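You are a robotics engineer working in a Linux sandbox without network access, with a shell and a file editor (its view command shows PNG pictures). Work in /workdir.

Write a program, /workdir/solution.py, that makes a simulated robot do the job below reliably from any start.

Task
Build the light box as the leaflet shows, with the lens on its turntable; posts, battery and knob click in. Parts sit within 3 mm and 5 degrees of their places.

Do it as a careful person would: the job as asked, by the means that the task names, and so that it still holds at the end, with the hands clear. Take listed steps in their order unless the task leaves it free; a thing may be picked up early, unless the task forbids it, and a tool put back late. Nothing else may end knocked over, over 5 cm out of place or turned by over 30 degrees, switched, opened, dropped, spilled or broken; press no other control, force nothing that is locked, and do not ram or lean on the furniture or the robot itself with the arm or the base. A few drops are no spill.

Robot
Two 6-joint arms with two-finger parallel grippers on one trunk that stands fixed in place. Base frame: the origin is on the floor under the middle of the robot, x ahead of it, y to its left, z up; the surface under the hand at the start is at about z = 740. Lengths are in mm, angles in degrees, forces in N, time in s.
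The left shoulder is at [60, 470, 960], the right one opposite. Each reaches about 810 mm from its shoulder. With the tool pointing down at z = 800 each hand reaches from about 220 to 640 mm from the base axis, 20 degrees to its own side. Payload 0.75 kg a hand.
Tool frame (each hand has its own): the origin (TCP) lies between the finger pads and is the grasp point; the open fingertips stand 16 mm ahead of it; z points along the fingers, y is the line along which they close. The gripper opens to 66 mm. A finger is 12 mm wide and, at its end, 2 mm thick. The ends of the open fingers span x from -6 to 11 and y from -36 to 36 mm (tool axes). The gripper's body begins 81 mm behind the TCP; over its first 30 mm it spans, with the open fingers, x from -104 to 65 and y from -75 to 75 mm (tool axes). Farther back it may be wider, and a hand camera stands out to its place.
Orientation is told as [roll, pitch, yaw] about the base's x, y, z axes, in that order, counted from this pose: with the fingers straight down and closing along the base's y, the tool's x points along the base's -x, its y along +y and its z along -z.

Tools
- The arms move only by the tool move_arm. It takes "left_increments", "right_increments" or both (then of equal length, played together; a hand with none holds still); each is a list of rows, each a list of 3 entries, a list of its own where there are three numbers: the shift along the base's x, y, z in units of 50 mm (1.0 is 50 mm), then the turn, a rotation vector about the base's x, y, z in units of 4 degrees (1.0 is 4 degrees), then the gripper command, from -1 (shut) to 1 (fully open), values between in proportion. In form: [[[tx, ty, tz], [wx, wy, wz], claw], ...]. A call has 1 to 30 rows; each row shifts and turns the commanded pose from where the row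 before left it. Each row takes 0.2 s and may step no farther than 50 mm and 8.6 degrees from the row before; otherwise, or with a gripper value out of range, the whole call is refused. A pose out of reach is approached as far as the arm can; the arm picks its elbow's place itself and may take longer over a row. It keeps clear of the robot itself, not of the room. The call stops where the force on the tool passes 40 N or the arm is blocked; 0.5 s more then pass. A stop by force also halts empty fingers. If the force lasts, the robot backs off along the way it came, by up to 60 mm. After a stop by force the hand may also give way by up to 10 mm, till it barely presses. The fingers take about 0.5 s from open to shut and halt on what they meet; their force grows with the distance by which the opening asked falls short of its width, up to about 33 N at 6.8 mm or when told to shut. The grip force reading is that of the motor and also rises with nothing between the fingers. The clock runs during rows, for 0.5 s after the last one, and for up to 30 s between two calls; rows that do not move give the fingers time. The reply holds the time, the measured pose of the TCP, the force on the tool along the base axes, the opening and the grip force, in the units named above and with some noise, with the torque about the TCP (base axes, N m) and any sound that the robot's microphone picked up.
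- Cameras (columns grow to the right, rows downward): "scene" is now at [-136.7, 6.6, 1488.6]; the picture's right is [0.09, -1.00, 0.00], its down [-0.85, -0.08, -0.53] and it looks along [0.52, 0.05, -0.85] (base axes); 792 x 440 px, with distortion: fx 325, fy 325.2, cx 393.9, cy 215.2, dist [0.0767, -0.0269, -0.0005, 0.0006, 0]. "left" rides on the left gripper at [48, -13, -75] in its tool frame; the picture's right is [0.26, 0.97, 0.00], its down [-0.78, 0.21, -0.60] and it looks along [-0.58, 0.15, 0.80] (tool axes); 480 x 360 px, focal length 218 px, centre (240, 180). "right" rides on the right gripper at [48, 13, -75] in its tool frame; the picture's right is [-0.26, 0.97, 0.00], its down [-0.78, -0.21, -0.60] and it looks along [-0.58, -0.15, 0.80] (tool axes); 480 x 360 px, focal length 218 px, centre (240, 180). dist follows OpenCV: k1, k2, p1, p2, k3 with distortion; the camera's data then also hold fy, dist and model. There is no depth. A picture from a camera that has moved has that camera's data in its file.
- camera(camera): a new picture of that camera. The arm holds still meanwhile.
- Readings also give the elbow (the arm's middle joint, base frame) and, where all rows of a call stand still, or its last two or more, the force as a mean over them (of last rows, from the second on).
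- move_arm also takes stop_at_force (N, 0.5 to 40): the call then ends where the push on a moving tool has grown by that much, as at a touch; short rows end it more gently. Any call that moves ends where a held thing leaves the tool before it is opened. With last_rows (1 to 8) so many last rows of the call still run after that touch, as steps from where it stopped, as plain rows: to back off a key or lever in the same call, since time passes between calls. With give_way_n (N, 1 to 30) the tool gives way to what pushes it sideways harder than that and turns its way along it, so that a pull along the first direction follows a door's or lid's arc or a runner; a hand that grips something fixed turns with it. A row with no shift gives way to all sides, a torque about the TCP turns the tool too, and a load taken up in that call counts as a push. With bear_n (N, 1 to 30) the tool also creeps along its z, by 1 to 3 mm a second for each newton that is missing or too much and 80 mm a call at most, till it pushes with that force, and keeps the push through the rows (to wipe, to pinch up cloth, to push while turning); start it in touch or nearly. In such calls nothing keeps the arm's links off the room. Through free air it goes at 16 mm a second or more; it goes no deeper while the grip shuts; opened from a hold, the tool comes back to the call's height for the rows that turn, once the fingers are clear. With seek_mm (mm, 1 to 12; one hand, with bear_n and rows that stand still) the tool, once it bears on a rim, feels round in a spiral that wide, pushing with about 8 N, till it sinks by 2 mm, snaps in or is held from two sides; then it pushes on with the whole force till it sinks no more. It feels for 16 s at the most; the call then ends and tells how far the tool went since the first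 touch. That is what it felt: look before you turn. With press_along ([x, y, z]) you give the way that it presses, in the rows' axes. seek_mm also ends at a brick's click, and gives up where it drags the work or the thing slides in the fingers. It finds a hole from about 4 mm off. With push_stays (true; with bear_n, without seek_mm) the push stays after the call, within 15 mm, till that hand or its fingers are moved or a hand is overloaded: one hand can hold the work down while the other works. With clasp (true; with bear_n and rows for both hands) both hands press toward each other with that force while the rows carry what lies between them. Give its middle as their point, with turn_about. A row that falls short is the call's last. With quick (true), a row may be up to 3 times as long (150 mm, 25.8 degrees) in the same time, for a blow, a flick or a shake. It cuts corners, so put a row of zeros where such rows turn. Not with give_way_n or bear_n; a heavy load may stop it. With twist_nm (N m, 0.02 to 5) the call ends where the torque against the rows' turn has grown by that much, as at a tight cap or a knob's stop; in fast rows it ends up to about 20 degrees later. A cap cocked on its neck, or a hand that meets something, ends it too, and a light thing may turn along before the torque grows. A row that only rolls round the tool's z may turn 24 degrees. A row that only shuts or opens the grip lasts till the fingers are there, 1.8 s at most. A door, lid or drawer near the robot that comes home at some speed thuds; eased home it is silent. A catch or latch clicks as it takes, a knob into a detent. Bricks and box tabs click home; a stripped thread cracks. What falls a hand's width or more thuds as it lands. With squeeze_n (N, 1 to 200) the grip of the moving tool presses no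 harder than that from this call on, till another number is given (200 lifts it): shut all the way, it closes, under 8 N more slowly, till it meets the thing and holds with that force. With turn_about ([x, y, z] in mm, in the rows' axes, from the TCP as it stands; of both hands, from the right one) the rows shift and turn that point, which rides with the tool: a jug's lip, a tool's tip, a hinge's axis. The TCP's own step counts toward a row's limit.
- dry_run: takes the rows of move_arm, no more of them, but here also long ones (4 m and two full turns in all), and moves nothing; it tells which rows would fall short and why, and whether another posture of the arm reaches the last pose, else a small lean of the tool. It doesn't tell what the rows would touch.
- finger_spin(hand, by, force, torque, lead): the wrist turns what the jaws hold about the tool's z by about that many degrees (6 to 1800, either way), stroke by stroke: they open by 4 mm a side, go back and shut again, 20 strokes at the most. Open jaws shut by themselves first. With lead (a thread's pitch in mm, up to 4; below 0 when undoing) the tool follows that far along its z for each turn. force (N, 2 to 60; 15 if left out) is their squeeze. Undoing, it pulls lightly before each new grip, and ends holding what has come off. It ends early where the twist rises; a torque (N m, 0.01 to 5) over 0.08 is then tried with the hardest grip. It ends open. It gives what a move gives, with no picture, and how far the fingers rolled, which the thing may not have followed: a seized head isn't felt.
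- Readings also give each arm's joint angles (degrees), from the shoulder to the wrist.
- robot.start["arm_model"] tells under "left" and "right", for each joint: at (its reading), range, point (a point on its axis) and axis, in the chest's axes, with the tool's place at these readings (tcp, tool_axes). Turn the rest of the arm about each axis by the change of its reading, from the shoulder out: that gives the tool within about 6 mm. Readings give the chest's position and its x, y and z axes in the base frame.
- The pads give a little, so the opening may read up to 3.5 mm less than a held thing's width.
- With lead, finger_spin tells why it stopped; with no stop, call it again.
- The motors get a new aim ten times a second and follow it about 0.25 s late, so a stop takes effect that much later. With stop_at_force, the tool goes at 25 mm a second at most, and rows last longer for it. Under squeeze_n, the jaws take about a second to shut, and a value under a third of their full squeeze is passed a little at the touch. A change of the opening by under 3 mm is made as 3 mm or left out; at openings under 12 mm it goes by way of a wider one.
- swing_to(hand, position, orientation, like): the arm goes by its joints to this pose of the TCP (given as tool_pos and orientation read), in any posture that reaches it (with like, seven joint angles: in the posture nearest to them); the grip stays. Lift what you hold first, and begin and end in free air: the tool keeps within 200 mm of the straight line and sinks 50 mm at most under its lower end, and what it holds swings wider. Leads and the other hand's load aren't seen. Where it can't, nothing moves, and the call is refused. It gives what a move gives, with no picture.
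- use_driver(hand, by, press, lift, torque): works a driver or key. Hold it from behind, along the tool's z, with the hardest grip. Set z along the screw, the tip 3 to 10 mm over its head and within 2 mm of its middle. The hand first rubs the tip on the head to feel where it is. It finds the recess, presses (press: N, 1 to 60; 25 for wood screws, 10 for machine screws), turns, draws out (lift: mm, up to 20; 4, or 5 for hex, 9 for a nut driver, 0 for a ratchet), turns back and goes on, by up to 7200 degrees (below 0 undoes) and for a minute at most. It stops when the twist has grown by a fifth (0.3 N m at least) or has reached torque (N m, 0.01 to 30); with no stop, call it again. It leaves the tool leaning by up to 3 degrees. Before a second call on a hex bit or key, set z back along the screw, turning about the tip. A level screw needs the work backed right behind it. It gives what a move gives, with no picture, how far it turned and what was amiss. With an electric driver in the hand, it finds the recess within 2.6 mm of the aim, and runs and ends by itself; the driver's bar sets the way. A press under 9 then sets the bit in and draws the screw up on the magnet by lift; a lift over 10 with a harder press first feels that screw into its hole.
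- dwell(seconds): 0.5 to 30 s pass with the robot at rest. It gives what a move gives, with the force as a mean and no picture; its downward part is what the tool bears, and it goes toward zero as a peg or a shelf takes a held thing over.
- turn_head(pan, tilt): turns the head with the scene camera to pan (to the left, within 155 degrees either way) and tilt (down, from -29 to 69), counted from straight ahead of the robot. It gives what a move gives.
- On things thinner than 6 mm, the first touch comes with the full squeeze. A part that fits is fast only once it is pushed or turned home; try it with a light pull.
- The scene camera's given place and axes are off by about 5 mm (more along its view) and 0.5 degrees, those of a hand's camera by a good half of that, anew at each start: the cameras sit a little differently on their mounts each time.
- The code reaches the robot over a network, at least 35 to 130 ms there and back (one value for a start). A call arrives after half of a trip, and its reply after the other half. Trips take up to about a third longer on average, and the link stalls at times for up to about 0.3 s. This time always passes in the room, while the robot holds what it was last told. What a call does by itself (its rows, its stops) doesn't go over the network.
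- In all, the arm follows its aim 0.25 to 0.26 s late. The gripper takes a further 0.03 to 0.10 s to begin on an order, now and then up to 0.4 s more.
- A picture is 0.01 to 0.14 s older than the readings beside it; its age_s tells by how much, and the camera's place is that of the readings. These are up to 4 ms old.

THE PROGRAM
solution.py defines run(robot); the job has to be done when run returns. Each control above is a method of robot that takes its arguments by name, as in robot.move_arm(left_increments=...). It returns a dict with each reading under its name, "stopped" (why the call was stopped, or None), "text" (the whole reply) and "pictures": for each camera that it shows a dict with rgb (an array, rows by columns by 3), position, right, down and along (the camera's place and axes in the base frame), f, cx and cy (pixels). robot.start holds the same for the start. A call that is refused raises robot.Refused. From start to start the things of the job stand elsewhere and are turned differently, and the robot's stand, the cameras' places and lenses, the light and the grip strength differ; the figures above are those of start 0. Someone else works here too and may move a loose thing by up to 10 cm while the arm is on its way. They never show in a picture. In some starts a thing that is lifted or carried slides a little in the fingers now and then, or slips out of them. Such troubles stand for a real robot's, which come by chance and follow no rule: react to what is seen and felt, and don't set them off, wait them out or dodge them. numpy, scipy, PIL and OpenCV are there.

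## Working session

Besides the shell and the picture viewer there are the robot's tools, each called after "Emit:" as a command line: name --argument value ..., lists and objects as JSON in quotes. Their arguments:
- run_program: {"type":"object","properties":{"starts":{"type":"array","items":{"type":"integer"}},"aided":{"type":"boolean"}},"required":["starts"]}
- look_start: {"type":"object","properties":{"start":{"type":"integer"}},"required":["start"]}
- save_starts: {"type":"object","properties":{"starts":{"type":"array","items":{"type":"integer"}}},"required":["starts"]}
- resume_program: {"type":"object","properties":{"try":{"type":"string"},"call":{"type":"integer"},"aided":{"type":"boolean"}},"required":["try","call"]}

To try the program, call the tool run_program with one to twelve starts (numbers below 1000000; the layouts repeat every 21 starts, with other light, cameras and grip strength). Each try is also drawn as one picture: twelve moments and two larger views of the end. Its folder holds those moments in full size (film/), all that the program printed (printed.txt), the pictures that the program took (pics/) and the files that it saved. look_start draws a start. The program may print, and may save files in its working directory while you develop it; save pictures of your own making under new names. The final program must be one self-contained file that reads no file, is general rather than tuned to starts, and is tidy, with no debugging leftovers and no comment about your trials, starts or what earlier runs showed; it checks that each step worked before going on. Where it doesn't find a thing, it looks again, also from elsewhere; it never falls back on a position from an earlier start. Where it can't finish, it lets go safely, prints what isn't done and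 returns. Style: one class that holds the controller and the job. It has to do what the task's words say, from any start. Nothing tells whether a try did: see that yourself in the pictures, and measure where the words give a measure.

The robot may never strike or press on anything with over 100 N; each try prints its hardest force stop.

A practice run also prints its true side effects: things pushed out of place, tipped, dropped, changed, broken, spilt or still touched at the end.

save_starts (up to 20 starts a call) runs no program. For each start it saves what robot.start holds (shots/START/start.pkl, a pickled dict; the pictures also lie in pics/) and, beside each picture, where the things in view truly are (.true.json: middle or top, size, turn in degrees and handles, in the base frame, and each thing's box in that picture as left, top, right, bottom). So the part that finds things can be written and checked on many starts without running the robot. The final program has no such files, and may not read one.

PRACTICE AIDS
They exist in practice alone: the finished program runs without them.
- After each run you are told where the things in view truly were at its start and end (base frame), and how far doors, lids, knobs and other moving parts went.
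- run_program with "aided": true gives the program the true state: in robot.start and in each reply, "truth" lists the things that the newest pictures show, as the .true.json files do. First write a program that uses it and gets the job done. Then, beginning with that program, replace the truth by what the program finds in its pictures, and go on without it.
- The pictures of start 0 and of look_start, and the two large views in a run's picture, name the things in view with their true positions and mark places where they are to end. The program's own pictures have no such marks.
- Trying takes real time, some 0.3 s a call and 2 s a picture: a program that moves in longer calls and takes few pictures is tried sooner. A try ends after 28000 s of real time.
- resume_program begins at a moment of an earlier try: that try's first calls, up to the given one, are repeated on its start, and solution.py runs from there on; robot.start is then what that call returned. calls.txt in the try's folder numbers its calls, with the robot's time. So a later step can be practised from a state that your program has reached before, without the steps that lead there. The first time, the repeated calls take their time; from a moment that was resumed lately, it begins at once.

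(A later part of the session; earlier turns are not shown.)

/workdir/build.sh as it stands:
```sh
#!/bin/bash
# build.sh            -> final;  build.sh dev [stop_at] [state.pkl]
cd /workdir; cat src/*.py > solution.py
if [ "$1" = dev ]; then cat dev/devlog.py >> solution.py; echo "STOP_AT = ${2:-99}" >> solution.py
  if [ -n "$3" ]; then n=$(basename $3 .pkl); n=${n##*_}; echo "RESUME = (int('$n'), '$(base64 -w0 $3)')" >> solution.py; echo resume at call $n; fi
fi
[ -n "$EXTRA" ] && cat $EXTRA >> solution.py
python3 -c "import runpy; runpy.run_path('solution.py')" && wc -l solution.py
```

```bash
cd /workdir; cat src/5_planning.py
```

```text
    # ------------------------------------------------------------ planning

    def room(self, *but, more=()):
        bodies = [body for body in self.parts + [self.deck, self.board] if not any(body is other for other in but)]
        placed = [(self.world(body), body.solids) for body in bodies]
        return arrange(placed + [(self.board.T @ LEAFLET[0], LEAFLET[1]), (frame(), SURROUNDINGS), *more])

    def solve(self, arm, T, *longest):
        return joints_for(arm.side, T @ inv(arm.flange.T @ arm.tool.T), *longest)

    def tool_at(self, arm, q):
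        return links(arm.side, q)[-1] @ arm.flange.T @ arm.tool.T

    def hand_at(self, arm, T, gap):
        return put(T, arm.hand[:, :3] + (np.asarray(gap)[..., None] / 2 * arm.hand[:, 4])[..., None] * Y)

    def balls(self, arm, q, gap):
        """Centres and radii of the balls that fill hand and arm."""
        _, shoulder, elbow, _, wrist, flange = links(arm.side, q)
        shoulder, elbow, wrist = (T[..., None, :3, 3] for T in (shoulder, elbow, wrist))
        fore = wrist + (elbow - wrist) * np.linspace(0.15, 1, 6)[:, None]
        upper = elbow + (shoulder - elbow) * np.array([[0.2], [0.4]])
        hand = self.hand_at(arm, flange @ arm.flange.T @ arm.tool.T, gap)
        return np.concatenate([hand, fore, upper], -2), np.r_[arm.hand[:, 3], [42] * 5, [52] * 3]

    def clearance(self, arm, q, gap, room, load=None, others=None):
        """The least gap between an arm, with a load, and the room or other balls."""
        centres, radii = self.balls(arm, q, gap)
        if load is not None:
            carried = put(self.tool_at(arm, q) @ load.T, load.kind.balls[:, :3])
            centres, radii = np.concatenate([centres, carried], -2), np.r_[radii, load.kind.balls[:, 3]]
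        gaps = (distance(centres, room) - radii).min(-1)
        return gaps if others is None else np.minimum(gaps, apart(centres, radii, others[:, :3], others[:, 3]) - 10)

    def route(self, arm, goal, margin):
        """Joint postures that lead to a goal clear of everything, or None."""
        room, others = self.room(arm.load), self.blockers(arm)
        ends = np.array([self.posture(arm), goal])
        spare = self.clearance(arm, ends, arm.gap, room, arm.load, others) - 1.5

        def excess(q):
            needed = np.minimum(margin, (spare + 0.1 * norm((q[:, None] - ends) * LEVERS)).min(1))
            return self.clearance(arm, q, arm.gap, room, arm.load, others) - needed

        def linked(a, b):
            between = np.linspace(a, b, 3 + int(norm((b - a) * LEVERS) / 12))
            return (excess(between[2::5]) >= 0).all() and (excess(between) >= 0).all()

        if spare[1] < -4:
            return None
        if linked(*ends):
            return ends
        vias = self.detours(arm, ends)
        vias = np.vstack([ends, vias[excess(vias) > 0][:260]])
        lengths = norm((vias[:, None] - vias) * LEVERS)
        tight = 25 / (np.clip(excess(vias), 0, 80) + 8)
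        weights, tested = lengths * (1 + lengths / 500) * (1 + tight + tight[:, None]) + 30, set()
        for _ in range(200):
            onward = dijkstra(weights, indices=1, return_predecessors=True)[1]
            if onward[0] < 0:
                return None
            path = [0]
            while path[-1] != 1:
                path.append(onward[path[-1]])
            blocked = [(a, b) for a, b in zip(path, path[1:]) if (a, b) not in tested and not linked(vias[a], vias[b])]
            tested.update(zip(path, path[1:]))
            for a, b in blocked:
                weights[a, b] = weights[b, a] = 0
            if not blocked:
                kept = [0]
                while kept[-1] < len(path) - 1:
                    kept.append(next(k for k in range(len(path) - 1, kept[-1], -1)
                                     if k == kept[-1] + 1 or linked(vias[path[kept[-1]]], vias[path[k]])))
                return vias[path][kept]
        return None

    def detours(self, arm, ends):
        """Postures worth passing between two others: drawn back and up from either, or raised from the way between."""
        count = 200
        scale = self.random.uniform(0.05, 1, (count, 1))**1.5
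        up, back = 260 * scale.T * self.random.uniform(0, 1, (2, count))**2
        tools = shift(z=up) @ self.tool_at(arm, ends)[np.arange(count) % 2] @ shift(z=-back)
        drawn = self.solve(arm, tools @ twist(self.random.normal(size=(count, 6)) * scale * [25, 25, 25, 12, 12, 12]))
        between = ends[0] + np.clip(self.random.uniform(-0.2, 1.2, (count, 1)), 0, 1) * (ends[1] - ends[0])
        raised = between + 1.3 * scale * (self.random.normal(size=(count, 6)) * [12, 14, 14, 16, 16, 12] + [0, -20, 0, 0, 0, 0])
        vias = self.random.permutation(np.vstack([drawn, raised]))
        return vias[np.isfinite(strain(arm, vias))]

    def reach_cost(self, arm, tools, rise, leeway=0):
        """Strain of gripping or letting go at tool frames, with the way in along the fingers and the way up."""
        q = self.solve(arm, np.stack([tools, tools @ shift(z=-STAND_OFF), shift(z=rise) @ tools]))
        return np.where(np.abs(q - q[0]).max((0, -1)) < 50, strain(arm, q, leeway).max(0), np.inf)

    def crowding(self, arm, tools, widths, rise, room, leeway=0):
        """Cost of how near the same moves come to other things."""
        stops = [(tools @ shift(z=-back), opening(widths)) for back in (0, 12, 28, STAND_OFF)]
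        stops += [(shift(z=up) @ tools, widths) for up in (0, rise / 4, rise / 2, rise)]
        gaps, alive = np.full(len(tools), 30.0), np.arange(len(tools))
        for T, gap in stops:
            gaps[alive] = np.minimum(gaps[alive], leeway + self.clearance(arm, self.solve(arm, T[alive]), gap[alive], room))
            alive = np.flatnonzero(gaps > 0)
        return np.where(gaps > 0, 5 / (np.abs(gaps) + 1.5), np.inf)

    def access(self, arm, sort, T, grips, widths, rise, room, leeway=0):
        """For each grip on a part at T, the least cost among the part's like turns and the tool frame for it."""
        tools = each(T @ sort.turns, grips).reshape(len(sort.turns), len(grips), 4, 4)
        costs = self.reach_cost(arm, tools, rise, leeway)
        costs += norm(self.solve(arm, tools)[..., 3::2]) / 150
        open_ = np.isfinite(costs)
        costs[open_] += self.crowding(arm, tools[open_], np.broadcast_to(widths, costs.shape)[open_], rise, room, leeway)
        return costs.min(0), tools[costs.argmin(0), np.arange(len(grips))]

    def final_grips(self, part, place):
        """For each arm, the cost of building the part in with each grip."""
        sort, room = part.kind, self.room(part)
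        return [sort.costs + np.min([self.access(arm, sort, shift(z=drop) @ self.deck.T @ place, sort.grips, sort.widths,
                                                 sort.entry + HOVER - drop, room)[0] + drop / 6 for drop in sort.drops], 0)
                for arm in self.arms]

    def plan_set_down(self, arm, part, grip, width, finals):
        """Where to put a part down so that a hand can take it with a final grip, or else with any."""
        sort, room = part.kind, self.room(part)
        spots = put(inv(self.board.T) @ self.deck.T, grid([-72, -36, 0, 36, 72], [-72, -36, 0, 36, 72], [0]))[:, :2]
        spots = np.vstack([spots, grid([-115, -70], [-220, -270, -320])])
        lying = each(spin(Z, np.arange(0, 360, 15)), np.array([
            shift(z=-put(rest, skin(sort.solids))[:, 2].min()) @ shift(*-put(rest, [sort.middle])[0, :2]) @ rest
            for rest in sort.rests]))
        poses = self.board.T @ each(frame(np.c_[spots, self.ground(spots)]), lying)
        above = distance(put(shift(z=40) @ poses, sort.balls[:, :3]), room)
        beside = distance(put(shift(z=14) @ poses, sort.balls[:, :3]), room)
        costs = self.reach_cost(arm, poses @ grip, 30)
        open_ = np.flatnonzero(np.isfinite(costs) & ((np.minimum(above, beside) - sort.balls[:, 3]).min(1) > 9))
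        costs = costs[open_] + self.crowding(arm, poses[open_] @ grip, np.full(len(open_), width), 30, room, 3)
        keep = np.argsort(costs + self.random.uniform(0, 1, len(costs)))[:min(3600 // len(sort.turns), np.isfinite(costs).sum())]
        poses, costs = poses[open_][keep], costs[keep]
        plans = [Record(cost=cost + 25, pose=pose, taker=None) for cost, pose in zip(costs[:1], poses)]
        from_above = (sort.rests[0] @ sort.grips)[:, 2, 2] < -0.25
        for taker, final in zip(self.arms, np.where(from_above, finals, np.inf)):
            good = np.argsort(final)[:min(24, np.isfinite(final).sum())]
            grips = each(sort.turns[::1 + len(sort.turns) // 13], sort.grips[good])
            if len(grips) and len(poses):
                which = np.resize(good, len(grips))
                tools = each(poses, grips)
                totals = (costs[:, None] + final[which]).ravel() + self.reach_cost(taker, tools, sort.rise)
                widths = np.resize(sort.widths[which], len(tools))
                best, cost = cheapest(totals, lambda k: self.crowding(taker, tools[k], widths[k], sort.rise, room))
                if best is not None:
                    plans.append(Record(cost=cost, pose=poses[best // len(grips)], taker=None))
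        return best_of(plans)

    def plan_hand_over(self, arm, part, grip, width, finals):
        """How to hold a part out so that the other hand can take it with a final grip."""
        sort, taker, room = part.kind, self.other(arm), self.room(part)
        final = finals[taker is self.arms[1]]
        good = np.argsort(final)[:min(60, np.isfinite(final).sum())]
        grips = each(sort.turns[::1 + len(sort.turns) // 13], sort.grips[good])
        which, radii = np.resize(good, len(grips)), arm.hand[:, 3]
        gaps = np.full(len(grips), 30.0)
        for leaving, coming in ((0, 0), (25, 0), (0, 25)):
            giving = self.hand_at(arm, grip @ shift(z=-leaving), opening(width))
            taking = self.hand_at(taker, grips @ shift(z=-coming), opening(sort.widths[which]))
            gaps = np.minimum(gaps, apart(taking, radii, giving, radii))
        grips, which, gaps = grips[gaps > 4], which[gaps > 4], gaps[gaps > 4]
        if not len(grips):
            return None
        turns = pointing(*grid(np.arange(-120, 121, 20), np.arange(0, 106, 15), [-90, -45, 0, 45, 90, 180]).T)
        poses = turns @ inv(frame(axes=grip[:3, :3])) @ frame(-sort.middle)
        poses = each(frame(grid([330, 410], [-140, -70, 0, 70, 140], [1030, 1080])), poses)
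        costs = self.reach_cost(arm, poses @ grip, 0) + 1.5 * (1 - poses[:, 2, 2]) + (poses[:, 2, 3] - 900) / 150
        keep = np.argsort(costs + self.random.uniform(0, 1.5, len(costs)))[:min(400, np.isfinite(costs).sum())]
        poses, tools = poses[keep], each(poses[keep], grips)
        totals = (costs[keep, None] + final[which] + 15 / gaps).ravel() + self.reach_cost(taker, tools, 0)
        load = Record(T=inv(grip), kind=sort)

        def crowded(k):
            giving, taking = self.solve(arm, poses[k // len(grips)] @ grip), self.solve(taker, tools[k] @ shift(z=-20))
            gap = np.minimum(self.clearance(arm, giving, WIDEST, room, load), self.clearance(taker, taking, WIDEST, room))
            (a, a_radii), (b, b_radii) = self.balls(arm, giving, width), self.balls(taker, taking, width)
            return np.where((gap > 25) & (apart(a[:, -12:], a_radii[-12:], b, b_radii) > 20)
                            & (apart(a, a_radii, b[:, -12:], b_radii[-12:]) > 20), 0, np.inf)

        best, cost = cheapest(totals, crowded)
        if best is None:
            return None
        return Record(cost=cost, pose=poses[best // len(grips)], taker=taker, grip=grips[best % len(grips)],
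                      width=sort.widths[which[best % len(grips)]])

    def plan_change(self, arm, part, grip, width, finals):
        """The best way from a grip to a final one."""
        plans = [self.plan_set_down(arm, part, grip, width, finals)] if part.kind.set_down else []
        if not any(plan and plan.cost < 25 for plan in plans):
            plans.append(self.plan_hand_over(arm, part, grip, width, finals))
        return best_of(plans)

    def plan_pick(self, part, finals, direct_only=False):
        """The arm and grip with which to take up a resting part."""
        sort, room, T = part.kind, self.room(part), self.world(part)
        costs, tools = (np.concatenate(column) for column in zip(*[
            self.access(arm, sort, T, sort.grips, sort.widths, sort.rise, room, min(self.setbacks / 2, 2)) for arm in self.arms]))

        def pick(k, cost, direct=False):
            return Record(cost=cost, part=part, arm=self.arms[k // len(sort.grips)], grip=inv(T) @ tools[k],
                          width=sort.widths[k % len(sort.grips)], direct=direct)

        costs += self.random.uniform(0, self.setbacks, len(costs))
        direct = costs + np.concatenate(finals)
        plans = [pick(direct.argmin(), direct.min(), True)] if np.isfinite(direct.min()) else []
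        if direct.min() > 9 and not direct_only:
            costs = costs + np.tile(sort.costs, 2)
            for k in np.argsort(costs + self.random.uniform(0, 2, len(costs)))[:min(30, np.isfinite(costs).sum())]:
                plan = pick(k, costs[k] + 3)
                change = self.plan_change(plan.arm, part, plan.grip, plan.width, finals)
                if change:
                    plan.cost += change.cost
                    plans.append(plan)
                if sum(plan.cost < 25 for plan in plans) > 3 or len(plans) > 7:
                    break
        return best_of(plans)

    def plan_fetch(self, parts, finals):
        plan = best_of(self.plan_pick(part, finals, direct_only=True) for part in parts)
        return plan if plan and plan.cost < 9 else best_of([plan] + [self.plan_pick(part, finals) for part in parts[:2]])

    def footing(self, part):
        """The level frame on the board under a lying part, y along its width, and the part's sizes from there."""
        x, y, _ = put(part.T, [part.kind.middle])[0]
        foot = shift(x, y, BOARD_TOP) @ spin(Z, 90 + np.arctan2(part.T[1, 0], part.T[0, 0]) / RAD)
        return foot, np.abs(put(inv(foot) @ part.T, skin(part.solids[:1]))).max(0)

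    def room_at_rest(self, part):
        """What will stand round a part once the hands have put back their loads."""
        loads = [arm.load for arm in self.arms if arm.load]
        return self.room(part, *loads, more=[(self.board.T @ load.origin, load.solids) for load in loads])

    def remoteness(self, part, foot):
        """A function that tells how far, round the things on the board, and turned, footings of a part lie from one."""
        corner, cell = np.array([-100, -420]), 5
        cells = grid(np.arange(70), np.arange(170)).reshape(70, 170, 2) * cell + corner
        taken = distance(put(self.board.T, np.dstack([cells, np.full((70, 170), BOARD_TOP + 10)])), self.room(part)) < 0
        gaps = cell * (cv2.distanceTransform(np.uint8(~taken), cv2.DIST_L2, 5) - 0.5)
        toll = np.interp(gaps - self.footing(part)[1][:2].min(), [-30, 0, 25], [80, 12, 0])
        ways = 10 * np.maximum(norm(cells - foot[:2, 3]), cell) - 9 * cell
        steps = cell * norm(grid(np.arange(-2, 3), np.arange(-2, 3))).reshape(5, 5)
        for _ in range(80):
            ways = np.minimum(ways, grey_erosion(ways, structure=-steps) + toll)

        def remoteness(feet):
            turn = np.arccos(np.clip(np.abs(feet[..., :3, 0] @ foot[:3, 0]), 0, 1)) / RAD
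            way = sample(ways.T.astype(np.float32) - 1e4, (feet[..., :2, 3] - corner) / cell) + 1e4
            return np.hypot(way, turn * (part.solids[0, 6] == 0))

        return remoteness

    def plan_harbour(self, part, least):
        """The nearest footing, at least so far off, on and round which a hand can take a part."""
        (foot, size), rise, room = self.footing(part), part.kind.rise, self.room_at_rest(part)
        choices = grid(np.arange(20, 171, 15), np.arange(-300, 361, 15), np.arange(-90, 90, 15))
        feet = shift(*choices[:, :2].T, BOARD_TOP) @ spin(Z, choices[:, 2])
        feet = feet[distance(put(self.board.T @ feet, contour(size, part.solids[0, 6], 15)), room).min(1) > 12]
        tools = self.board.T @ each(feet, shift(z=0.65 * size[2]) @ pointing(0, [22.5, 37.5, 45, 52.5]) @ frame(-PAD))
        remoteness = self.remoteness(part, foot)(feet)
        remoteness[remoteness < least] = np.inf
        near, plans = frame(grid([-5, 5], [-5, 5], [0])), []

        def surcharge(k):
            around = each(near, tools[k])
            costs = self.reach_cost(arm, around, rise) + self.crowding(arm, around, np.full(len(around), 2 * size[1]), rise, room)
            return costs.reshape(len(near), -1).max(0)

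        for arm in self.arms:
            costs = np.repeat(remoteness, 4) / 25 + np.where(self.reach_cost(arm, tools, rise, -1) < 9, 0, np.inf)
            best, cost = cheapest(costs, surcharge, 64, 80)
            plans += [] if best is None else [Record(cost=cost, foot=feet[best // 4])]
        return best_of(plans)

    def strokes(self, part):
        """Straight strokes of a stick at a lying part: for each step the stick's frame, the part's footing,
        and a penalty for what the part has brushed against so far."""
        (foot, size), is_round = self.footing(part), part.solids[0, 6]
        half, rounding, asides = ((0, 0), size[0] + 6, [0]) if is_round else (size[:2], 11.5, np.arange(-36, 37, 6))
        azimuth, aside = grid(np.arange(0, 360, 7.5), asides).T
        lines = spin(Z, azimuth) @ shift(y=aside)
        ahead = put(lines, grid(np.arange(-90, 1), [0], [0]))[..., :2]
        backs = 91 - (norm(np.maximum(np.abs(ahead) - half, 0)) < rounding + 9).argmax(1)
        rods = (lines @ shift(-backs))[backs < 91, None] @ shift(np.arange(0, 100, 3))
        feet = foot @ pushed(half, rounding, rods[..., 0, 3] + 1j * rods[..., 1, 3])
        gaps = distance(put(self.board.T @ feet, contour(size, is_round, 6)), self.room_at_rest(part)).min(-1)
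        gaps = np.minimum(gaps, (BOARD_SOLIDS[0, 3:5] - np.abs(feet[..., :2, 3] - BOARD_SOLIDS[0, :2])).min(-1) - 14)
        brushes, jams = (np.maximum(np.minimum(gaps[:, :1], margin) - np.minimum.accumulate(gaps, 1), 0)
                         for margin in (11 if is_round else 5, 1))
        penalty = brushes**(3 if is_round else 2) / 3 + 4 * jams**2
        return self.board.T @ foot @ rods @ shift(z=STICK_HEIGHT), feet, penalty

    def plan_stick(self, arm, starts, ends, costs, room):
        """The one of some strokes that an arm can best make with a post."""
        stick = arm.load or Record(T=inv(POST.grips[STICK_GRIPS][0]), kind=POST)
        poses = np.array([shift(z=STICK_LIFT) @ starts, starts, (starts + ends) / 2, ends, shift(z=STICK_LIFT) @ ends])
        q = self.solve(arm, poses @ inv(stick.T))

        def crowded(k):
            gap = self.clearance(arm, q[:, k], 20, room, stick).min(0)
            return np.where(gap > 1, 5 / np.abs(gap), np.inf)

        best, cost = cheapest(costs + strain(arm, q).max(0), crowded, 96, 60)
        return None if best is None else Record(cost=cost, which=best)

    def plan_push(self, arm, part):
        """The stroke that brings a lying part nearest to where a hand can take it. A round part is pushed
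        with a flat side of the post."""
        (sticks, feet, brushes), foot = self.strokes(part), self.footing(part)[0]
        turns = POST.turns if part.solids[0, 6] else spin(Z, np.arange(0, 360, 22.5))
        for least in (14, 50, 100):
            harbour = self.plan_harbour(part, least)
            if harbour is None:
                break
            remoteness = self.remoteness(part, harbour.foot)
            gains = remoteness(foot) - remoteness(feet) - brushes
            best = (gains - 0.25 * np.arange(gains.shape[1])).argmax(1)
            lines, stops = np.tile(np.arange(len(best)), 2), np.r_[best, (best + 3) // 2]
            starts, ends = each(sticks[lines, 0], turns), each(sticks[lines, stops + 1], turns)
            costs = np.repeat(np.where(gains > 5, -gains / 5, np.inf)[lines, stops], len(turns))
            if plan := self.plan_stick(arm, starts, ends, costs, self.room(part, arm.load)):
                plan.start, plan.end = inv(self.world(part)) @ [starts[plan.which], ends[plan.which]]
                plan.outcome = inv(part.T) @ feet[lines, stops][plan.which // len(turns)] @ inv(foot) @ part.T
                return plan
        return None

    def plan_rake(self, arm, part):
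        """How to get a post into a hand as a stick, if that hand can push a part nearer with it."""
        finals = [np.where(STICK_GRIPS & (other is arm), 0, np.inf) for other in self.arms]
        stroke = self.plan_push(arm, part)
        fetch = stroke and self.plan_fetch([post for post in self.loose(POST) if post.racked], finals)
        return fetch and Record(cost=stroke.cost + 2 * fetch.cost, arm=arm, fetch=fetch, finals=finals)

    def plan_stroke(self, tools, costs, width, way, room, arms=None):
        """The arm and the one of some tool frames with which to start along a way."""
        plans = []
        for arm in arms or self.arms:
            totals = costs + self.reach_cost(arm, tools, 20) + self.reach_cost(arm, frame(way) @ tools, 20)
            totals += norm(self.solve(arm, tools)[..., 3::2]) / 150
            best, cost = cheapest(totals, lambda k: self.crowding(arm, tools[k], np.full(len(k), width), 20, room))
            plans += [] if best is None else [Record(cost=cost, arm=arm, tool=tools[best])]
        return best_of(plans)

    def plan_touch(self, point, gap, way, wish):
        """How to bring the fingertips to a point and on along a way, the fingers pointing about as wished."""
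        choices = grid(np.arange(-90, 91, 15), np.arange(0, 46, 7.5), [-90, -45, 0, 45, 90])
        tools = frame(point) @ pointing(*choices.T) @ frame(-TIP)
        plan = self.plan_stroke(tools, 10 * norm(tools[:, :3, 2] - wish)**2, gap, way, self.room())
        if plan is None:
            raise RuntimeError("no hand can push there")
        return plan

    def viewpoint(self, arm, points, others=None, unlike=(), nearest=130, slope=45, margin=20):
        """A posture from which an arm's camera sees points well, if possible from another side than before."""
        middle = points.mean(0)
        ray = camera_mount(arm.side)[:3, :3] @ unit([0, -0.2, 1])
        aimed = frame(axes=Rotation.align_vectors([Z], [ray])[0].as_matrix())
        choices = grid(np.array([1, 1.3, 1.7, 2.3, 3.1]) * nearest, np.arange(-150, 151, 15), [15, 30, 45, 60, 72],
                       [-90, -60, -30, 0, 30, 60, 90, 180])
        looks = pointing(*choices[:, 1:].T)
        tools = frame(middle) @ looks @ shift(z=-choices[:, 0]) @ aimed @ frame(-arm.camera.T[:3, 3])
        q = self.solve(arm, tools)
        costs = 0.3 * strain(arm, q) + 3 * np.log(choices[:, 0]) + 1.7 * (choices[:, 2] / slope - 1)**2
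        costs += norm((q - self.posture(arm)) * LEVERS) / 900
        for direction in unlike[-3:]:
            costs += 3 * np.maximum(looks[:, :3, 2] @ direction, 0)**8
        room, others = self.room(), self.blockers(arm) if others is None else others
        view = Record(arm=Record(gap=WIDEST), camera=arm.camera, dist=None, focal=218, centre=(240, 180),
                      free=np.pad(np.ones((330, 450), np.float32), 15))
        self.mask_fingers(view)

        def unseen(k):
            clear = self.clearance(arm, q[k], WIDEST, room, None, others) > margin
            eyes, shares = tools[k[clear]] @ arm.camera.T, np.zeros(len(k))
            shown = sample(view.free, project(view, put(inv(eyes), points))) > 0.99
            shares[clear] = (shown & ~hidden(eyes[:, None, :3, 3], points, room, others)).mean(1)
            return np.where(shares > 0, -4 * np.log(shares + 0.01), np.inf)

        best, cost = cheapest(costs, unseen, 128, 40)
        return None if best is None else Record(arm=arm, q=q[best], cost=cost, along=unit(middle - put(tools[best], [arm.camera.T[:3, 3]])[0]))
```

```bash
cd /workdir; cat src/6_moving.py src/2_kit.py; head -30 src/1_geometry.py
```

```text
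    # ------------------------------------------------------------ moving

    def send(self, arm, orders):
        """Plays joint orders as rows. Gives the reason for a stop, if any."""
        q = [arm.order]
        for order in orders:
            q += list(np.linspace(q[-1], order, 2 + int(strides(arm.side, np.array([q[-1], order]))[0] / 0.9))[1:])
        for at in range(0, len(q) - 1, 30):
            some = np.array(q[at:at + 31])
            poses = links(arm.side, some - sag(some))[-1]
            shifts, turns = np.diff(poses[:, :3, 3], axis=0), untwist(poses[1:] @ inv(poses[:-1]))[:, 3:]
            rows = [[(by / 50).tolist(), (turn / 4).tolist(), arm.claw] for by, turn in zip(shifts, turns)]
            reply = self.robot.move_arm(**{arm.name + "_increments": rows})
            before, arm.order = arm.read, some[-1]
            self.take_readings(reply)
            self.wander(arm, norm((arm.read - before) * LEVERS))
            self.clicked |= any(word in str(reply.get("heard")) for word in ("snap", "click"))
            if reply["stopped"]:
                self.rest(arm)
                return reply["stopped"]
        return None

    def rest(self, arm):
        """Takes the posture that the arm has come to as the one that it was told."""
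        arm.aim, arm.order = arm.read.copy(), arm.read.copy()

    def wander(self, arm, way):
        """The farther a hand goes, the less its present error tells about the next."""
        kept = np.exp(-(way / 250)**1.5)
        arm.tool.T = twist(kept * untwist(arm.tool.T))
        self.cov[arm.tool.at] *= kept
        self.cov[:, arm.tool.at] *= kept
        self.doubt(arm.tool, np.sqrt(1 - kept**2) * np.array(DRIFT))

    def give(self, arm, q, force):
        """How far the joints yield while the fingers exert a force."""
        pad = frame(put(self.tool_at(arm, q), [PAD])[0])
        return force @ joint_steps(arm.side, q, pad)[:3] / RAD / 1000 / STIFFNESS

    def follow(self, arm, postures, trust=1.0, force=None):
        """Moves through postures, leading each joint by its slack."""
        aims = np.vstack([arm.aim, paced(arm.side, np.vstack([arm.aim, postures - arm.offset]))])
        steps, lead, orders = np.diff(aims, axis=0), np.clip(arm.order - arm.aim, -slack(arm.aim), slack(arm.aim)), []
        for aim, step in zip(aims, np.vstack([steps[:1], steps])):
            lead = np.where(np.abs(step * LEVERS) > 0.08, np.sign(step) * slack(aim), lead)
            orders.append(aim + lead + (0 if force is None else self.give(arm, aim + arm.offset, force)))
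        self.carry_out(arm, orders, aims[-1], trust)

    def carry_out(self, arm, orders, aim, trust):
        """Sends orders that should end at an aim. `trust` is the share of the miss at the end that is laid
        to the arm's own errors and not to chance or to a touch."""
        arm.aim = aim
        if stopped := self.send(arm, [*orders, orders[-1]]):
            raise InterruptedError(f"the {arm.name} arm was stopped: {stopped}")
        miss = trust * (arm.read - arm.aim)
        arm.aim, arm.order = arm.aim + miss, arm.order + miss

    def aimed(self, arm):
        return self.tool_at(arm, arm.aim + arm.offset)

    def straight(self, arm, T, leeway=1.5):
        """Postures on the straight line from where the tool is aimed to T, or within a leeway of it."""
        start = self.aimed(arm)
        step = untwist(inv(start) @ T)
        tools = start @ twist(np.linspace(0, 1, 2 + int(norm(step) / 10))[1:, None] * step)
        q = self.solve(arm, tools, LONGEST_REACH)
        lack = norm((tools - self.tool_at(arm, q))[:, :3, 3])
        if lack[-1] > leeway or not np.isfinite(strain(arm, q, 4)).all() or np.abs(q[-1] - arm.aim).max() > 90:
            raise RuntimeError(f"the {arm.name} arm can't go straight there")
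        return q

    def slide(self, arm, T, trust=1.0, leeway=1.5):
        """Goes straight to T. Gives by how much the tool fell short, in the base frame."""
        self.follow(arm, self.straight(arm, T, leeway), trust)
        return T[:3, 3] - self.world(arm.tool)[:3, 3]

    def rise(self, arm, height):
        self.slide(arm, shift(z=height) @ self.aimed(arm), leeway=15)

    def steer(self, arm, T, heading, points, trust=0.0):
        """Shifts the hand, without the turns that the robot makes only coarsely, so that points of the tool come
        to lie as at T: closely across a heading and roughly along it. Gives by how much each point fell short."""
        told, goals = links(arm.side, arm.order - sag(arm.order))[-1], put(T, points)
        by = (goals - put(self.world(arm.tool), points)).mean(0)
        for scale in (8, 4, 2, 0.8, 0.3, 0.1):
            tries = np.vstack([by, by + scale * self.random.normal(size=(300, 3))])
            orders = order_for(arm.side, frame(tries) @ told)
            aims = np.clip(arm.read, orders - slack(orders), orders + slack(orders))
            errors = put(self.tool_at(arm, aims + arm.offset), points) - goals
            errors -= 0.6 * dot(errors, heading)[..., None] * heading
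            idle = np.abs(orders - aims - arm.order + arm.aim).sum(1)
            beyond = np.maximum(orders - sag(orders) - HIGHEST_JOINTS - 4 * SPARE, 0).sum(1)
            best = (dot(errors, errors).mean(1) + 0.4 * idle + 1000 * beyond).argmin()
            by = tries[best]
        shares = np.linspace(0, 1, 2 + int(norm(by) / 10))[1:, None]
        self.carry_out(arm, order_for(arm.side, frame(shares * by) @ told), aims[best], trust)
        return goals - put(self.world(arm.tool), points)

    def settle(self, arm, T, heading, points, within):
        """Steers toward T in short steps along a heading, till points of the tool lie near enough to their lines."""
        for back in (6, 4, 2, 0):
            if norm(np.cross(self.steer(arm, frame(-back * heading) @ T, heading, points, 0.55), heading)).max() < within:
                return

    def bear_down(self, arm, T, force):
        """Pushes straight down, the tool being at T. Gives the reason for a stop, if any."""
        q = self.solve(arm, T)
        give = self.give(arm, q, -force * Z)
        stopped = self.send(arm, [q - arm.offset + give + np.clip(12 * give, -slack(q), slack(q))] * 3)
        arm.aim = arm.read
        return stopped

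    def ease(self, arm):
        """Stops pushing and stays."""
        self.send(arm, arm.read[None])
        self.rest(arm)

    def set_gap(self, arm, gap):
        claw = float(2 * gap / WIDEST - 1)
        if claw != arm.claw:
            arm.claw = claw
            self.send(arm, arm.order[None])

    def way_to(self, arm, goal, margins):
        """A route with the widest margin that can be had; the other arm makes way where it must."""
        other = self.other(arm)
        for margin in margins:
            path = self.route(arm, goal, margin)
            if path is None and other.load is None and not self.parked(other):
                aside = self.route(other, PARKED, margin)
                if aside is not None:
                    self.follow(other, aside[1:])
                    path = self.route(arm, goal, margin)
            if path is not None:
                break
        return path

    def travel(self, arm, goal):
        path = self.way_to(arm, goal, (22, 14, 8, 4))
        if path is None:
            raise RuntimeError(f"no free way for the {arm.name} arm")
        self.follow(arm, path[1:])

    def parked(self, arm):
        return np.abs(self.posture(arm) - PARKED).max() < 5

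    def park(self, *arms):
        for arm in sorted(arms, key=lambda arm: -self.world(arm.tool)[2, 3]):
            if not self.parked(arm):
                self.travel(arm, PARKED)

    def sweep(self, arm, tools):
        """The balls of an arm at tool frames that it is about to go to."""
        centres, radii = self.balls(arm, self.solve(arm, np.array(tools)), WIDEST)
        return np.c_[centres.reshape(-1, 3), np.tile(radii, len(tools))]

    def make_way(self, arm, tools):
        other = self.other(arm)
        if self.clearance(other, self.posture(other), other.gap, self.room(), None, self.sweep(arm, tools)) < 8:
            self.park(other)

# ---------------------------------------------------------------- the kit
# The deck's frame lies on its top at the centre pin, x toward the leaflet. The deck is loose on the work
# board, whose frame is where the deck's is at first. A part's frame lies at its foot, z up as it is built in.

DECK_HEIGHT, TABLE_TOP, BOARD_TOP = 770.0, -30.0, -22.0
WORK_AREA = grid(np.arange(-210, 270, 3), np.arange(-500, 460, 3))
SEARCH_PLACES = [(160, 220), (160, 80), (160, -120), (20, 150), (120, 360), (-20, 300), (60, -300), (-150, 80),
                 (-120, -320), (-165, -180), (-165, -40)]
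HANDY_DECK = 448.0  # here both arms reach all round the deck with bent elbows
NEAREST_DECK = 400.0  # here it leaves room to get at what lies behind it
LONGEST_DRAW = 70.0  # any farther, and the near posts would stand beyond the board's edge
GYRATION = 90.0  # the radius at which the deck's friction acts
LEFT_MOVED = 44.0  # how far from its first place the deck may stay
STICK_HEIGHT, STICK_LIFT = 22.5, 34.0  # of a pushing post's foot over the board, and between strokes
SPAN, POST_HEIGHT, RAIL_HEIGHT, TURNTABLE_TOP = 95.0, 140.0, 12.0, 24.0
SHAFT, POCKET = (-11.0, -134.0, 0.0), (37.0, -134.0, -14.0)
CORNERS = [(SPAN, -SPAN), (SPAN, SPAN), (-SPAN, -SPAN), (-SPAN, SPAN)]
BOARD_SOLIDS = np.array([block(-160, 200, -400, 400, -60, BOARD_TOP), block(-121, -89, 144, 366, -40, -4),
                         block(-3, 13, 181, 339, -40, 7), block(107, 123, 181, 339, -40, 7)])
DECK_SOLIDS = np.array([block(-110, 110, -110, 110, -40, 0), block(-29, 74, -155, -100, -40, 0),
                        drum(3.5, -5, 11), drum(3, -5, 10, *SHAFT[:2])])
DECK_EDGES = np.vstack(
    [rim(-110, 110, -110, 110, 0, mark=BRIGHTER, step=6)]
    + [rim(x - 6.3, x + 6.3, y - 6.3, y + 6.3, 0, mark=BRIGHTER, hole=True) for x, y in CORNERS]
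    + [line((-29, -155, 0), (74, -155, 0), Z, -Y), line((-29, -155, 0), (-29, -112, 0), Z, -X),
       line((74, -155, 0), (74, -112, 0), Z, X)])
LEAFLET = shift(222, 0, TABLE_TOP) @ spin(Y, 27), np.array([block(0, 60, -200, 300, 0, 330)])
SURROUNDINGS = np.array([block(-500, 1500, -1200, 1200, 500, 740), block(-500, 195, -700, 700, 500, 810)]
                        + [drum(r, 700, top, 60, y) for r, top in ((130, 830), (60, 980)) for y in (-470, 470)])


def pinches(points, closing, width, cost):
    """Grips at points of a part, closing along one of its axes and coming from all round that axis."""
    along = X if closing is Z else -Z
    turns = frame(axes=np.c_[np.cross(closing, along), closing, along]) @ spin(Z, [0, 180])
    frames = each(frame(points), each(turns, spin(Y, np.arange(0, 360, 7.5)))) @ frame(-PAD)
    return frames, np.full(len(frames), float(width)), cost(put(frames, [PAD])[:, 0], frames[:, :3, 2])


def kind(name, solids, edges, grips, turns, **traits):
    """A sort of part. It fits in `turns` ways round its z, goes into its place over the last `entry` mm, if its `feet`
    are within `play`, bears a `shove` where it sticks, and lies about in one of its `rests`. Unless a `convincing` share of
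    its edges is met, it may have been moved along its length."""
    solids = np.array(solids, float)
    frames, widths, costs = (np.concatenate(column) for column in zip(*grips))
    balls = hand_balls(1)
    balls[:, 3] += np.where(balls[:, 4] == 0, 5, -0.5)
    points = put(frames, balls[:, :3] + (widths[:, None] / 2 * balls[:, 4])[..., None] * Y)
    keep = (distance(points, arrange([(frame(), solids)])) > balls[:, 3]).all(1)
    if turns > 1:
        keep &= frames[:, :3, 1].sum(1) > 0
    defaults = dict(colour=None, tint=traits.get("colour"), clicks=False, grooved=False, drops=[0], set_down=False, rise=25.0, rests=[frame()], feet=np.zeros((1, 3)),
                    play=2.0, shove=12, convincing=0, under=None, nearest=120, slope=45, sights=circle(solids[0, 3] + 2, 2)[:, :3])
    return Record(name=name, solids=solids, edges=np.vstack(edges), balls=filling(solids),
                  grips=frames[keep], widths=widths[keep], costs=costs[keep], middle=solids[0, :3],
                  turns=spin(Z, np.arange(turns) * 360 / turns), **{**defaults, **traits})


def slant(direction):
    return np.arccos(np.clip(-direction[:, 2], -1, 1)) / RAD


def post_edges():
    side = [line((10, 10, 0), (10, 10, POST_HEIGHT), X, Y), line((6, 6, -14), (6, 6, 0), X, Y, SHADED, 3)]
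    for way in (-1, 1):
        side += [line((10, 2.6 * way, 0), (10, 2.6 * way, POST_HEIGHT), X, -way * Y, BRIGHTER, 10),
                 line((10, 2.6 * way, 0), (10, 10 * way, 0), -Z, X),
                 line((10, 2.6 * way, POST_HEIGHT), (10, 10 * way, POST_HEIGHT), Z, X)]
    return [moved(turn, np.vstack(side)) for turn in spin(Z, [0, 90, 180, 270])]


def battery_edges():
    """A foot with sharp edges and a chamfer, under a body with round ones."""
    edges = [rim(-27.8, 27.8, -12.9, 12.9, 3.5, -Z, CURVED, step=4), rim(-25.5, 25.5, -10.6, 10.6, 0.3, -Z, step=4)]
    edges[0][:, 6:9] = unit(1.5 * edges[0][:, 9:12] - Z)
    edges[1][:, 9:12] = unit(1.5 * edges[1][:, 9:12] - Z)
    for a, b in grid([-1, 1], [-1, 1]):
        corner, mirror = np.array([24.8 * a, 10 * b, 60.6]), np.array([a, b, 1])
        edges.append(line(mirror * [27.8, 12.9, 3], mirror * [27.8, 12.9, 15], a * X, b * Y, step=3))
        for end, one, two in (([1, 1, 0.27], X, Y), ([0, 1, 1], Y, Z), ([1, 0, 1], X, Z)):
            normals = [mirror * (np.cos(angle) * one + np.sin(angle) * two) for angle in np.arange(0, 91, 15) * RAD]
            edges += [line(corner + 3 * first, corner * end + 3 * first, first, second, CURVED, 4) for first, second in
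                      zip(normals, normals[1:])]
    return edges


def beam(name, half_length, half_width, height, pins, **traits):
    holes = [circle(4.25, height, mark=BRIGHTER, hole=True, x=x) for x in (-SPAN, SPAN)]
    return kind(name, [block(-half_length, half_length, -half_width, half_width, 0, height)]
                + [drum(3, height - 1, height + 11, x) for x in pins],
                [box_edges(half_length, half_width, 0, height, 2.5, 9)] + holes,
                [pinches(grid(np.arange(-48, 49, 12), [0], [10]), Y, 2 * half_width,
                         lambda at, way: (at[:, 0] / 25)**2 + (slant(way) / 60)**2)], 2, entry=11.0,
                feet=grid([-SPAN, SPAN], [0], [0]), play=2.4, convincing=0.66, nearest=170, slope=30,
                sights=grid([-105, -95, -50, 50, 95, 105], [-13, 13], [-12, 6]), **traits)


def panel(name, **traits):
    points = np.vstack([grid(np.arange(-72, 73, 12), [0], [125]), grid([-77, 77], [0], [35, 65, 95])])
    return kind(name, [block(-89, 89, -1.5, 1.5, 0, 137)], [box_edges(89, 1.5, 0, 137, 6, 6)],
                [pinches(points, Y, 3, lambda at, way: (at[:, 0] / 40)**2 + (slant(way) / 70)**2)], 2,
                entry=POST_HEIGHT, rise=150.0, nearest=170, sights=grid([-85, -45, 0, 45, 85], [-3, 3], [0, 30]),
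                feet=grid([-87, 87], [0], [0]), play=1.3, shove=0, grooved=True, drops=[0, 18, 36], under=POST, **traits)


TURNTABLE = kind("turntable", [drum(29, 13.5, 24), drum(17.5, 0, 14)],
                 [circle(29, 24), circle(29, 13.5, -Z), barrel(29, 13.5, 24), circle(17.5, 0.3, -Z), barrel(17.5, 0, 13)],
                 [pinches([(0, 0, 19)], Y, 58, lambda at, way: (slant(way) / 40)**2)], 24,
                 colour="dark", entry=11.0, set_down=True)
LENS = kind("lens", [drum(23.5, 0, 46)],
            [circle(23.5, 46, mark=CURVED), circle(24, 44.8, mark=DARKER), circle(24, 38.1, mark=BRIGHTER),
             barrel(24, 38.5, 44.5), barrel(24.25, 22, 34)],
            [pinches([(0, 0, 28), (0, 0, 36)], Y, 49, lambda at, way: (slant(way) / 40)**2)], 24,
            colour="red ring", under=TURNTABLE, entry=0.0, set_down=True)
KNOB = kind("knob", [drum(11, 0, 18)], [circle(11, 18), circle(11, 0, -Z), barrel(11, 0, 18)],
            [pinches([(0, 0, 12)], Y, 22, lambda at, way: (slant(way) / 40)**2)], 24,
            colour="orange", entry=10.0, clicks=True, set_down=True)
BATTERY = kind("battery", [block(-28, 28, -13, 13, 0, 64)], battery_edges(),
               [pinches(grid([0], [0, -4], [18, 32, 46]), X, 56, lambda at, way: (at[:, 2] / 16 - 2)**2 - at[:, 1] / 4),
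                pinches(grid([0], [0], [32, 50]), Y, 26, lambda at, way: (slant(way) / 60)**2),
                pinches(grid([-12, 0, 12], [-5], [32]), Z, 64, lambda at, way: 7 + np.abs(at[:, 0]) / 12)], 1,
               colour="green", entry=14.0, clicks=True, set_down=True, rise=35.0, rests=[spin(X, -90)])
POST = kind("post", [block(-10, 10, -10, 10, 0, POST_HEIGHT), block(-6, 6, -6, 6, -16, 1),
                     drum(3.1, POST_HEIGHT - 1, POST_HEIGHT + 11)], post_edges(),
            [pinches(grid([0], [0], [45, 65, 85, 105, 120, 132]), Y, 20,
                     lambda at, way: ((at[:, 2] - 100) / 50)**2 + ((slant(way) - 50) / 35)**2)], 4,
            entry=16.0, clicks=True, rise=40.0, feet=grid([0], [0], [-16]), sights=grid([-11, 11], [-11, 11], [-20, 0, 30]))
# Held like this, a post hangs from the fingers as a stick with which to push things.
STICK_GRIPS = ((put(POST.grips, [PAD])[:, 0, 2] > 130) & (np.abs(slant(POST.grips[:, :3, 2]) - 52.5) < 3)
               & (POST.grips[:, 2, 0] < 0))
BACKDROP = panel("backdrop", tint="blue")
DIFFUSER = panel("diffuser")
RAIL = beam("rail", 106, 9, RAIL_HEIGHT, (-50, 50), colour="dark", under=POST)
BAR = beam("light bar", 107, 11, 13, (), colour="gold", under=RAIL)

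# The leaflet's steps: a sort of part and its place on the deck.
STEPS = ([(TURNTABLE, np.eye(4)), (LENS, shift(z=TURNTABLE_TOP)), (KNOB, frame(SHAFT)), (BATTERY, frame(POCKET))]
         + [(POST, shift(x, y)) for x, y in CORNERS]
         + [(BACKDROP, shift(SPAN) @ spin(Z, 90)), (DIFFUSER, shift(y=-SPAN)), (DIFFUSER, shift(y=SPAN))]
         + [(RAIL, shift(0, y, POST_HEIGHT)) for y in (SPAN, -SPAN)]
         + [(BAR, shift(x, 0, POST_HEIGHT + RAIL_HEIGHT) @ spin(Z, 90)) for x in (50, -50)])
# Where the racks on the work board hold their parts.
RACKED = ([(POST, shift(-105, y, -5)) for y in (165, 225, 285, 345)] + [(BACKDROP, shift(60, 200, -19))]
          + [(DIFFUSER, shift(60, y, -19)) for y in (260, 320)])


def top_of(solids, points):
    """Height of some blocks, or else of the table, under points."""
    over = (np.abs(points[..., None, :2] - solids[:, :2]) <= solids[:, 3:5]).all(-1)
    return np.where(over, solids[:, 2] + solids[:, 5], TABLE_TOP).max(-1)


def skin(solids, step=3.0):
    """Points spread through solids, out to their surfaces."""
    points = []
    for solid in solids:
        inner = grid(*[np.linspace(-h, h, 2 + int(2 * h / step)) for h in solid[3:6]])
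        if solid[6]:
            inner[:, :2] *= np.minimum(1, solid[3] / np.maximum(norm(inner[:, :2]), 1e-6))[:, None]
        points.append(inner + solid[:3])
    return np.vstack(points)


def contour(size, is_round, height):
    """Points round a block or a drum of some half sizes."""
    if is_round:
        return circle(size[0], height)[::2, :3]
    square = grid(*[np.linspace(-1, 1, 7)] * 2, [1])
    return square[np.abs(square[:, :2]).max(1) == 1] * [size[0], size[1], height]


def pushed(half, rounding, rods, friction=0.5, gyration=32.0):
    """The poses that a block with rounded corners goes through as upright rods push it, each along its own
    row of points. Points are complex numbers in the block's first frame."""
    place, turn, poses = np.zeros(len(rods), complex), np.zeros(len(rods)), []
    for rod, way in zip(rods.T[1:], np.diff(rods).T):
        rod, way = np.exp(-1j * turn) * [rod - place, way]
        touch = np.clip(rod.real, -half[0], half[0]) + 1j * np.clip(rod.imag, -half[1], half[1])
        inward = np.exp(1j * np.angle(touch - rod))
        way, lever = way / inward, 1j * touch / inward
        force = way - lever * (lever.conj() * way).real / (gyration**2 + np.abs(lever)**2)
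        force = 1 + 1j * np.clip(force.imag / np.maximum(force.real, 1e-3), -friction, friction)
        turning = (lever.conj() * force).real / gyration**2
        amount = np.maximum(rounding - np.abs(touch - rod), 0) / (1 + turning * lever.real)
        place, turn = place + amount * force * inward * np.exp(1j * turn), turn + amount * turning
        poses.append(shift(place.real, place.imag) @ spin(Z, turn / RAD))
    return np.stack(poses, 1)


def settled(sort, T, ground):
    """The pose in which a part comes to rest from T, and whether it lies near a step in the ground."""
    points = put(T, skin(sort.solids))
    points = points[points[:, 2] < points[:, 2].min() + 1]
    middle = put(T, [sort.middle])[0]
    lever = points[:, :2] - middle[:2]
    rise, along_x, along_y = linprog([1, 0, 0], -np.c_[np.ones(len(points)), lever], points[:, 2] - ground(points),
                                     bounds=[(None, None), (-0.4, 0.4), (-0.4, 0.4)]).x
    about = frame(np.r_[middle[:2], points[:, 2].min()])
    uneven = np.ptp(ground(points[:, None] + grid([-4, 4], [-4, 4], [0]))) > 0
    return about @ twist([0, 0, rise, along_y / RAD, -along_x / RAD, 0]) @ inv(about) @ T, uneven


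"""Builds the light box in the leaflet's order.

Every thing is a model with edges and solids. A Kalman filter fits the edges to the pictures and so
finds the parts, their seat in the fingers and the arms' own errors. Grips, viewpoints and paths are
searched against the solids. Lengths are in mm, angles in degrees, forces in N.
"""
from contextlib import suppress
from types import SimpleNamespace as Record

import cv2
import numpy as np
from scipy.ndimage import grey_erosion
from scipy.optimize import linprog, lsq_linear
from scipy.sparse.csgraph import dijkstra
from scipy.spatial.transform import Rotation

# ---------------------------------------------------------------- frames

X, Y, Z = np.eye(3)
RAD = np.pi / 180


def frame(position=(0, 0, 0), axes=np.eye(3)):
    position, axes = np.asarray(position, float), np.asarray(axes, float)
    T = np.zeros(np.broadcast_shapes(position.shape[:-1], axes.shape[:-2]) + (4, 4))
    T[..., :3, :3], T[..., :3, 3], T[..., 3, 3] = axes, position, 1
    return T


def shift(x=0, y=0, z=0):
```

```bash
sleep 420; cat /tmp/a.txt /tmp/b.txt | cut -c1-220
```

```text
0 t793 calls378 pics140 cpu48 |0 1r |1 0r |2 2r |3 R 1*l 8S 4r |4 1r |5 1l |6 1l |7 1l |8 6l18 |9 7Hr |10 1l |11 7r |12 2r |13 3r |14 2r  The light box is built.
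1 t872 calls412 pics151 cpu79 |0 1l |1~~ 0r |2 R 1**l 8S 2r |3 8S 4r |4 1r |5 1l |6 1l |7 1l |8 8l18 |9 7Hr |10 1l |11 8r |12 2r |13 5r |14 2r  The light box is built.
2 t962 calls457 pics166 cpu70 |0 1r |1~~ 0r |2 R 1***l 7S 2r |3 R 0*r 8S 4r |4 1r |5 1l |6 1l |7 1l |8 10Hr |9 7Hr |10 1l |11 7r |12 2r |13 3r |14 2r  The light box is built.
3 t748 calls368 pics138 cpu50 |0 1r |1~~ 0r |2 3r |3 8S 3r |4 1r |5 1r |6 1l |7 1l |8 7Hr |9 7Hr |10 3l |11 3r |12 2r |13 2r |14 2r  The light box is built.
4 t876 calls409 pics147 cpu45 |0 1l |1~~ 1r |2 4l |3 R 1*l 9S 4r |4 2r |5 1l |6 1l |7 1l |8 5l |9 7Hr |10 0l |11 10Hl |12 2r |13 5r |14 3r  The light box is built.
5 t721 calls337 pics127 cpu33 |0 1r |1 1r |2 4l |3 3r |4 1r |5 1l |6 1l |7 1l |8 3l |9 8l18 |10 0l |11 9Hl |12 2r |13 5r |14 3r  The light box is built.
6 t939 calls445 pics162 cpu53 |0 1r |1~~ 0r |2 R 0*r 4r |3 R 1***l 9S 4r |4 1r |5 1r |6 1l |7 1l |8 7Hr |9 7Hr |10 3l |11 3r |12 2r |13 2r |14 2r  The light box is built.
7 t995 calls462 pics161 cpu38 |0 2r |1~~~ 1r |2 R 1**l 8S 2r |3 14S 4r |4 1r |5 1l |6 1l |7 1l |8 10l18 |9 7Hr |10 1l |11 10Hl |12 2r |13 8r |14 2r~~~  The light box is built.
8 t778 calls385 pics143 cpu31 |0 0r |1 0r |2 R 1*l 6r |3 14S 4r |4 1r |5 1r |6 1r |7 1l |8 7Hr |9 7Hr |10 2l |11 3r |12 2r |13 2r |14 2r  The light box is built.
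9 t951 calls443 pics159 cpu40 |0 1r |1~~ 0r |2 R 1*l 8S 2r |3 R 1**l 3r |4 1r |5 1l |6 1l |7 1l |8 7Hr |9 7Hr |10 1l |11 7r |12 2r |13 2r |14 2r  The light box is built.
10 t931 calls437 pics154 cpu35 |0 1r |1~~~ 0r |2 R 1*l 8S 2r |3 3r |4 1r |5 1l |6 1l |7 1l |8 10Hr |9 6Hr |10 2l |11 7r |12 2r |13 4r |14 2r~~~  The light box is built.
11 t735 calls364 pics138 cpu38 |0 1r |1~~ 0r |2 3r |3 8S 4r |4 1r |5 1l |6 1l |7 1l |8 8Hr |9 7Hr |10 1l |11 7r |12 2r |13 3r |14 2r  The light box is built.
12 t696 calls344 pics130 cpu48 |0 0r |1 0r |2 2r |3 3r |4 1r |5 1r |6 1r |7 1l |8 8Hr |9 7Hr |10 2l |11 3r |12 4r |13 2r |14 2r  The light box is built.
13 t939 calls445 pics162 cpu77 |0 1r |1~~ 0r |2 R 1***l 4r |3 R 1*l 8S 4r |4 1r |5 1l |6 1l |7 1l |8 8Hr |9 7Hr |10 1l |11 7r |12 2r |13 3r |14 2r  The light box is built.
14 t1122 calls518 pics183 cpu91 |0 1r |1~~~ 0r |2 R 1**l R 2****r 3r |3 R 1**l 4r |4 1r |5 1l |6 1l |7 1l |8 10l18 |9 6Hr |10 1l |11 10Hl |12 2r |13 8r |14 2r~~~  The light box is built.
15 t860 calls408 pics150 cpu49 |0 1r |1~~ 0r |2 R 1**l 4r |3 14S 4r |4 1r |5 1l |6 1l |7 1l |8 7Hr |9 7Hr |10 1l |11 7r |12 2r |13 3r |14 2r  The light box is built.
16 t1062 calls487 pics172 cpu65 |0 1r |1~~~ 1r |2 R 1***l 4r |3 R 2**r 8S 4r |4 1r |5 1l |6 1l |7 1l |8 10l18 |9 7Hr |10 1l |11 10Hl |12 2r |13 4r |14 2r~~~  The light box is built.
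17 t724 calls348 pics131 cpu28 |0 0r |1 0r |2 3r |3 7S 4r |4 1r |5 1r |6 1r |7 1l |8 6r |9 7Hr |10 8l18 |11 2r |12 2r |13 2r |14 2r  The light box is built.
18 t905 calls420 pics155 cpu43 |0 1r |1 0r |2 R 0**r 4r |3 R 1**l 8S 4r |4 1r |5 1l |6 1l |7 1l |8 6l18 |9 7Hr |10 1l |11 7r |12 2r |13 3r |14 2r  The light box is built.
19 t1012 calls469 pics163 cpu40 |0 2r |1~~~ 0r |2 R 1*l 8S 2r |3 R 0*r 3r |4 1r |5 1l |6 1l |7 1l |8 10Hr18 |9 6Hr |10 2l |11 7r |12 2r |13 4r |14 2r~~~  The light box is built.
20 t729 calls346 pics131 cpu22 |0 1r |1~~ 0r |2 3r |3 3r |4 1r |5 1r |6 1r |7 1l |8 8r18 |9 7Hr |10 8l18 |11 2r |12 3r |13 2r |14 2r  The light box is built.
```

```bash
cd /workdir; grep -n "MINUTES\|1300" dev/devlog.py; ./build.sh dev; cp -r src /tmp/src_027; tail -3 solution.py
```

```text
25:            if time.time() - T0 > 60 * MINUTES or s.n > 1300: log('GUARD'); raise SystemExit
28:T0 = time.time(); MINUTES = 150; OUT = None; SPY = None; DEPTH = [0]
2460 solution.py
    except Exception: log('EXC', traceback.format_exc())
    log('END'); open('st/end_%03d.pkl' % SPY.n, 'wb').write(dump_state(b))
STOP_AT = 99
```

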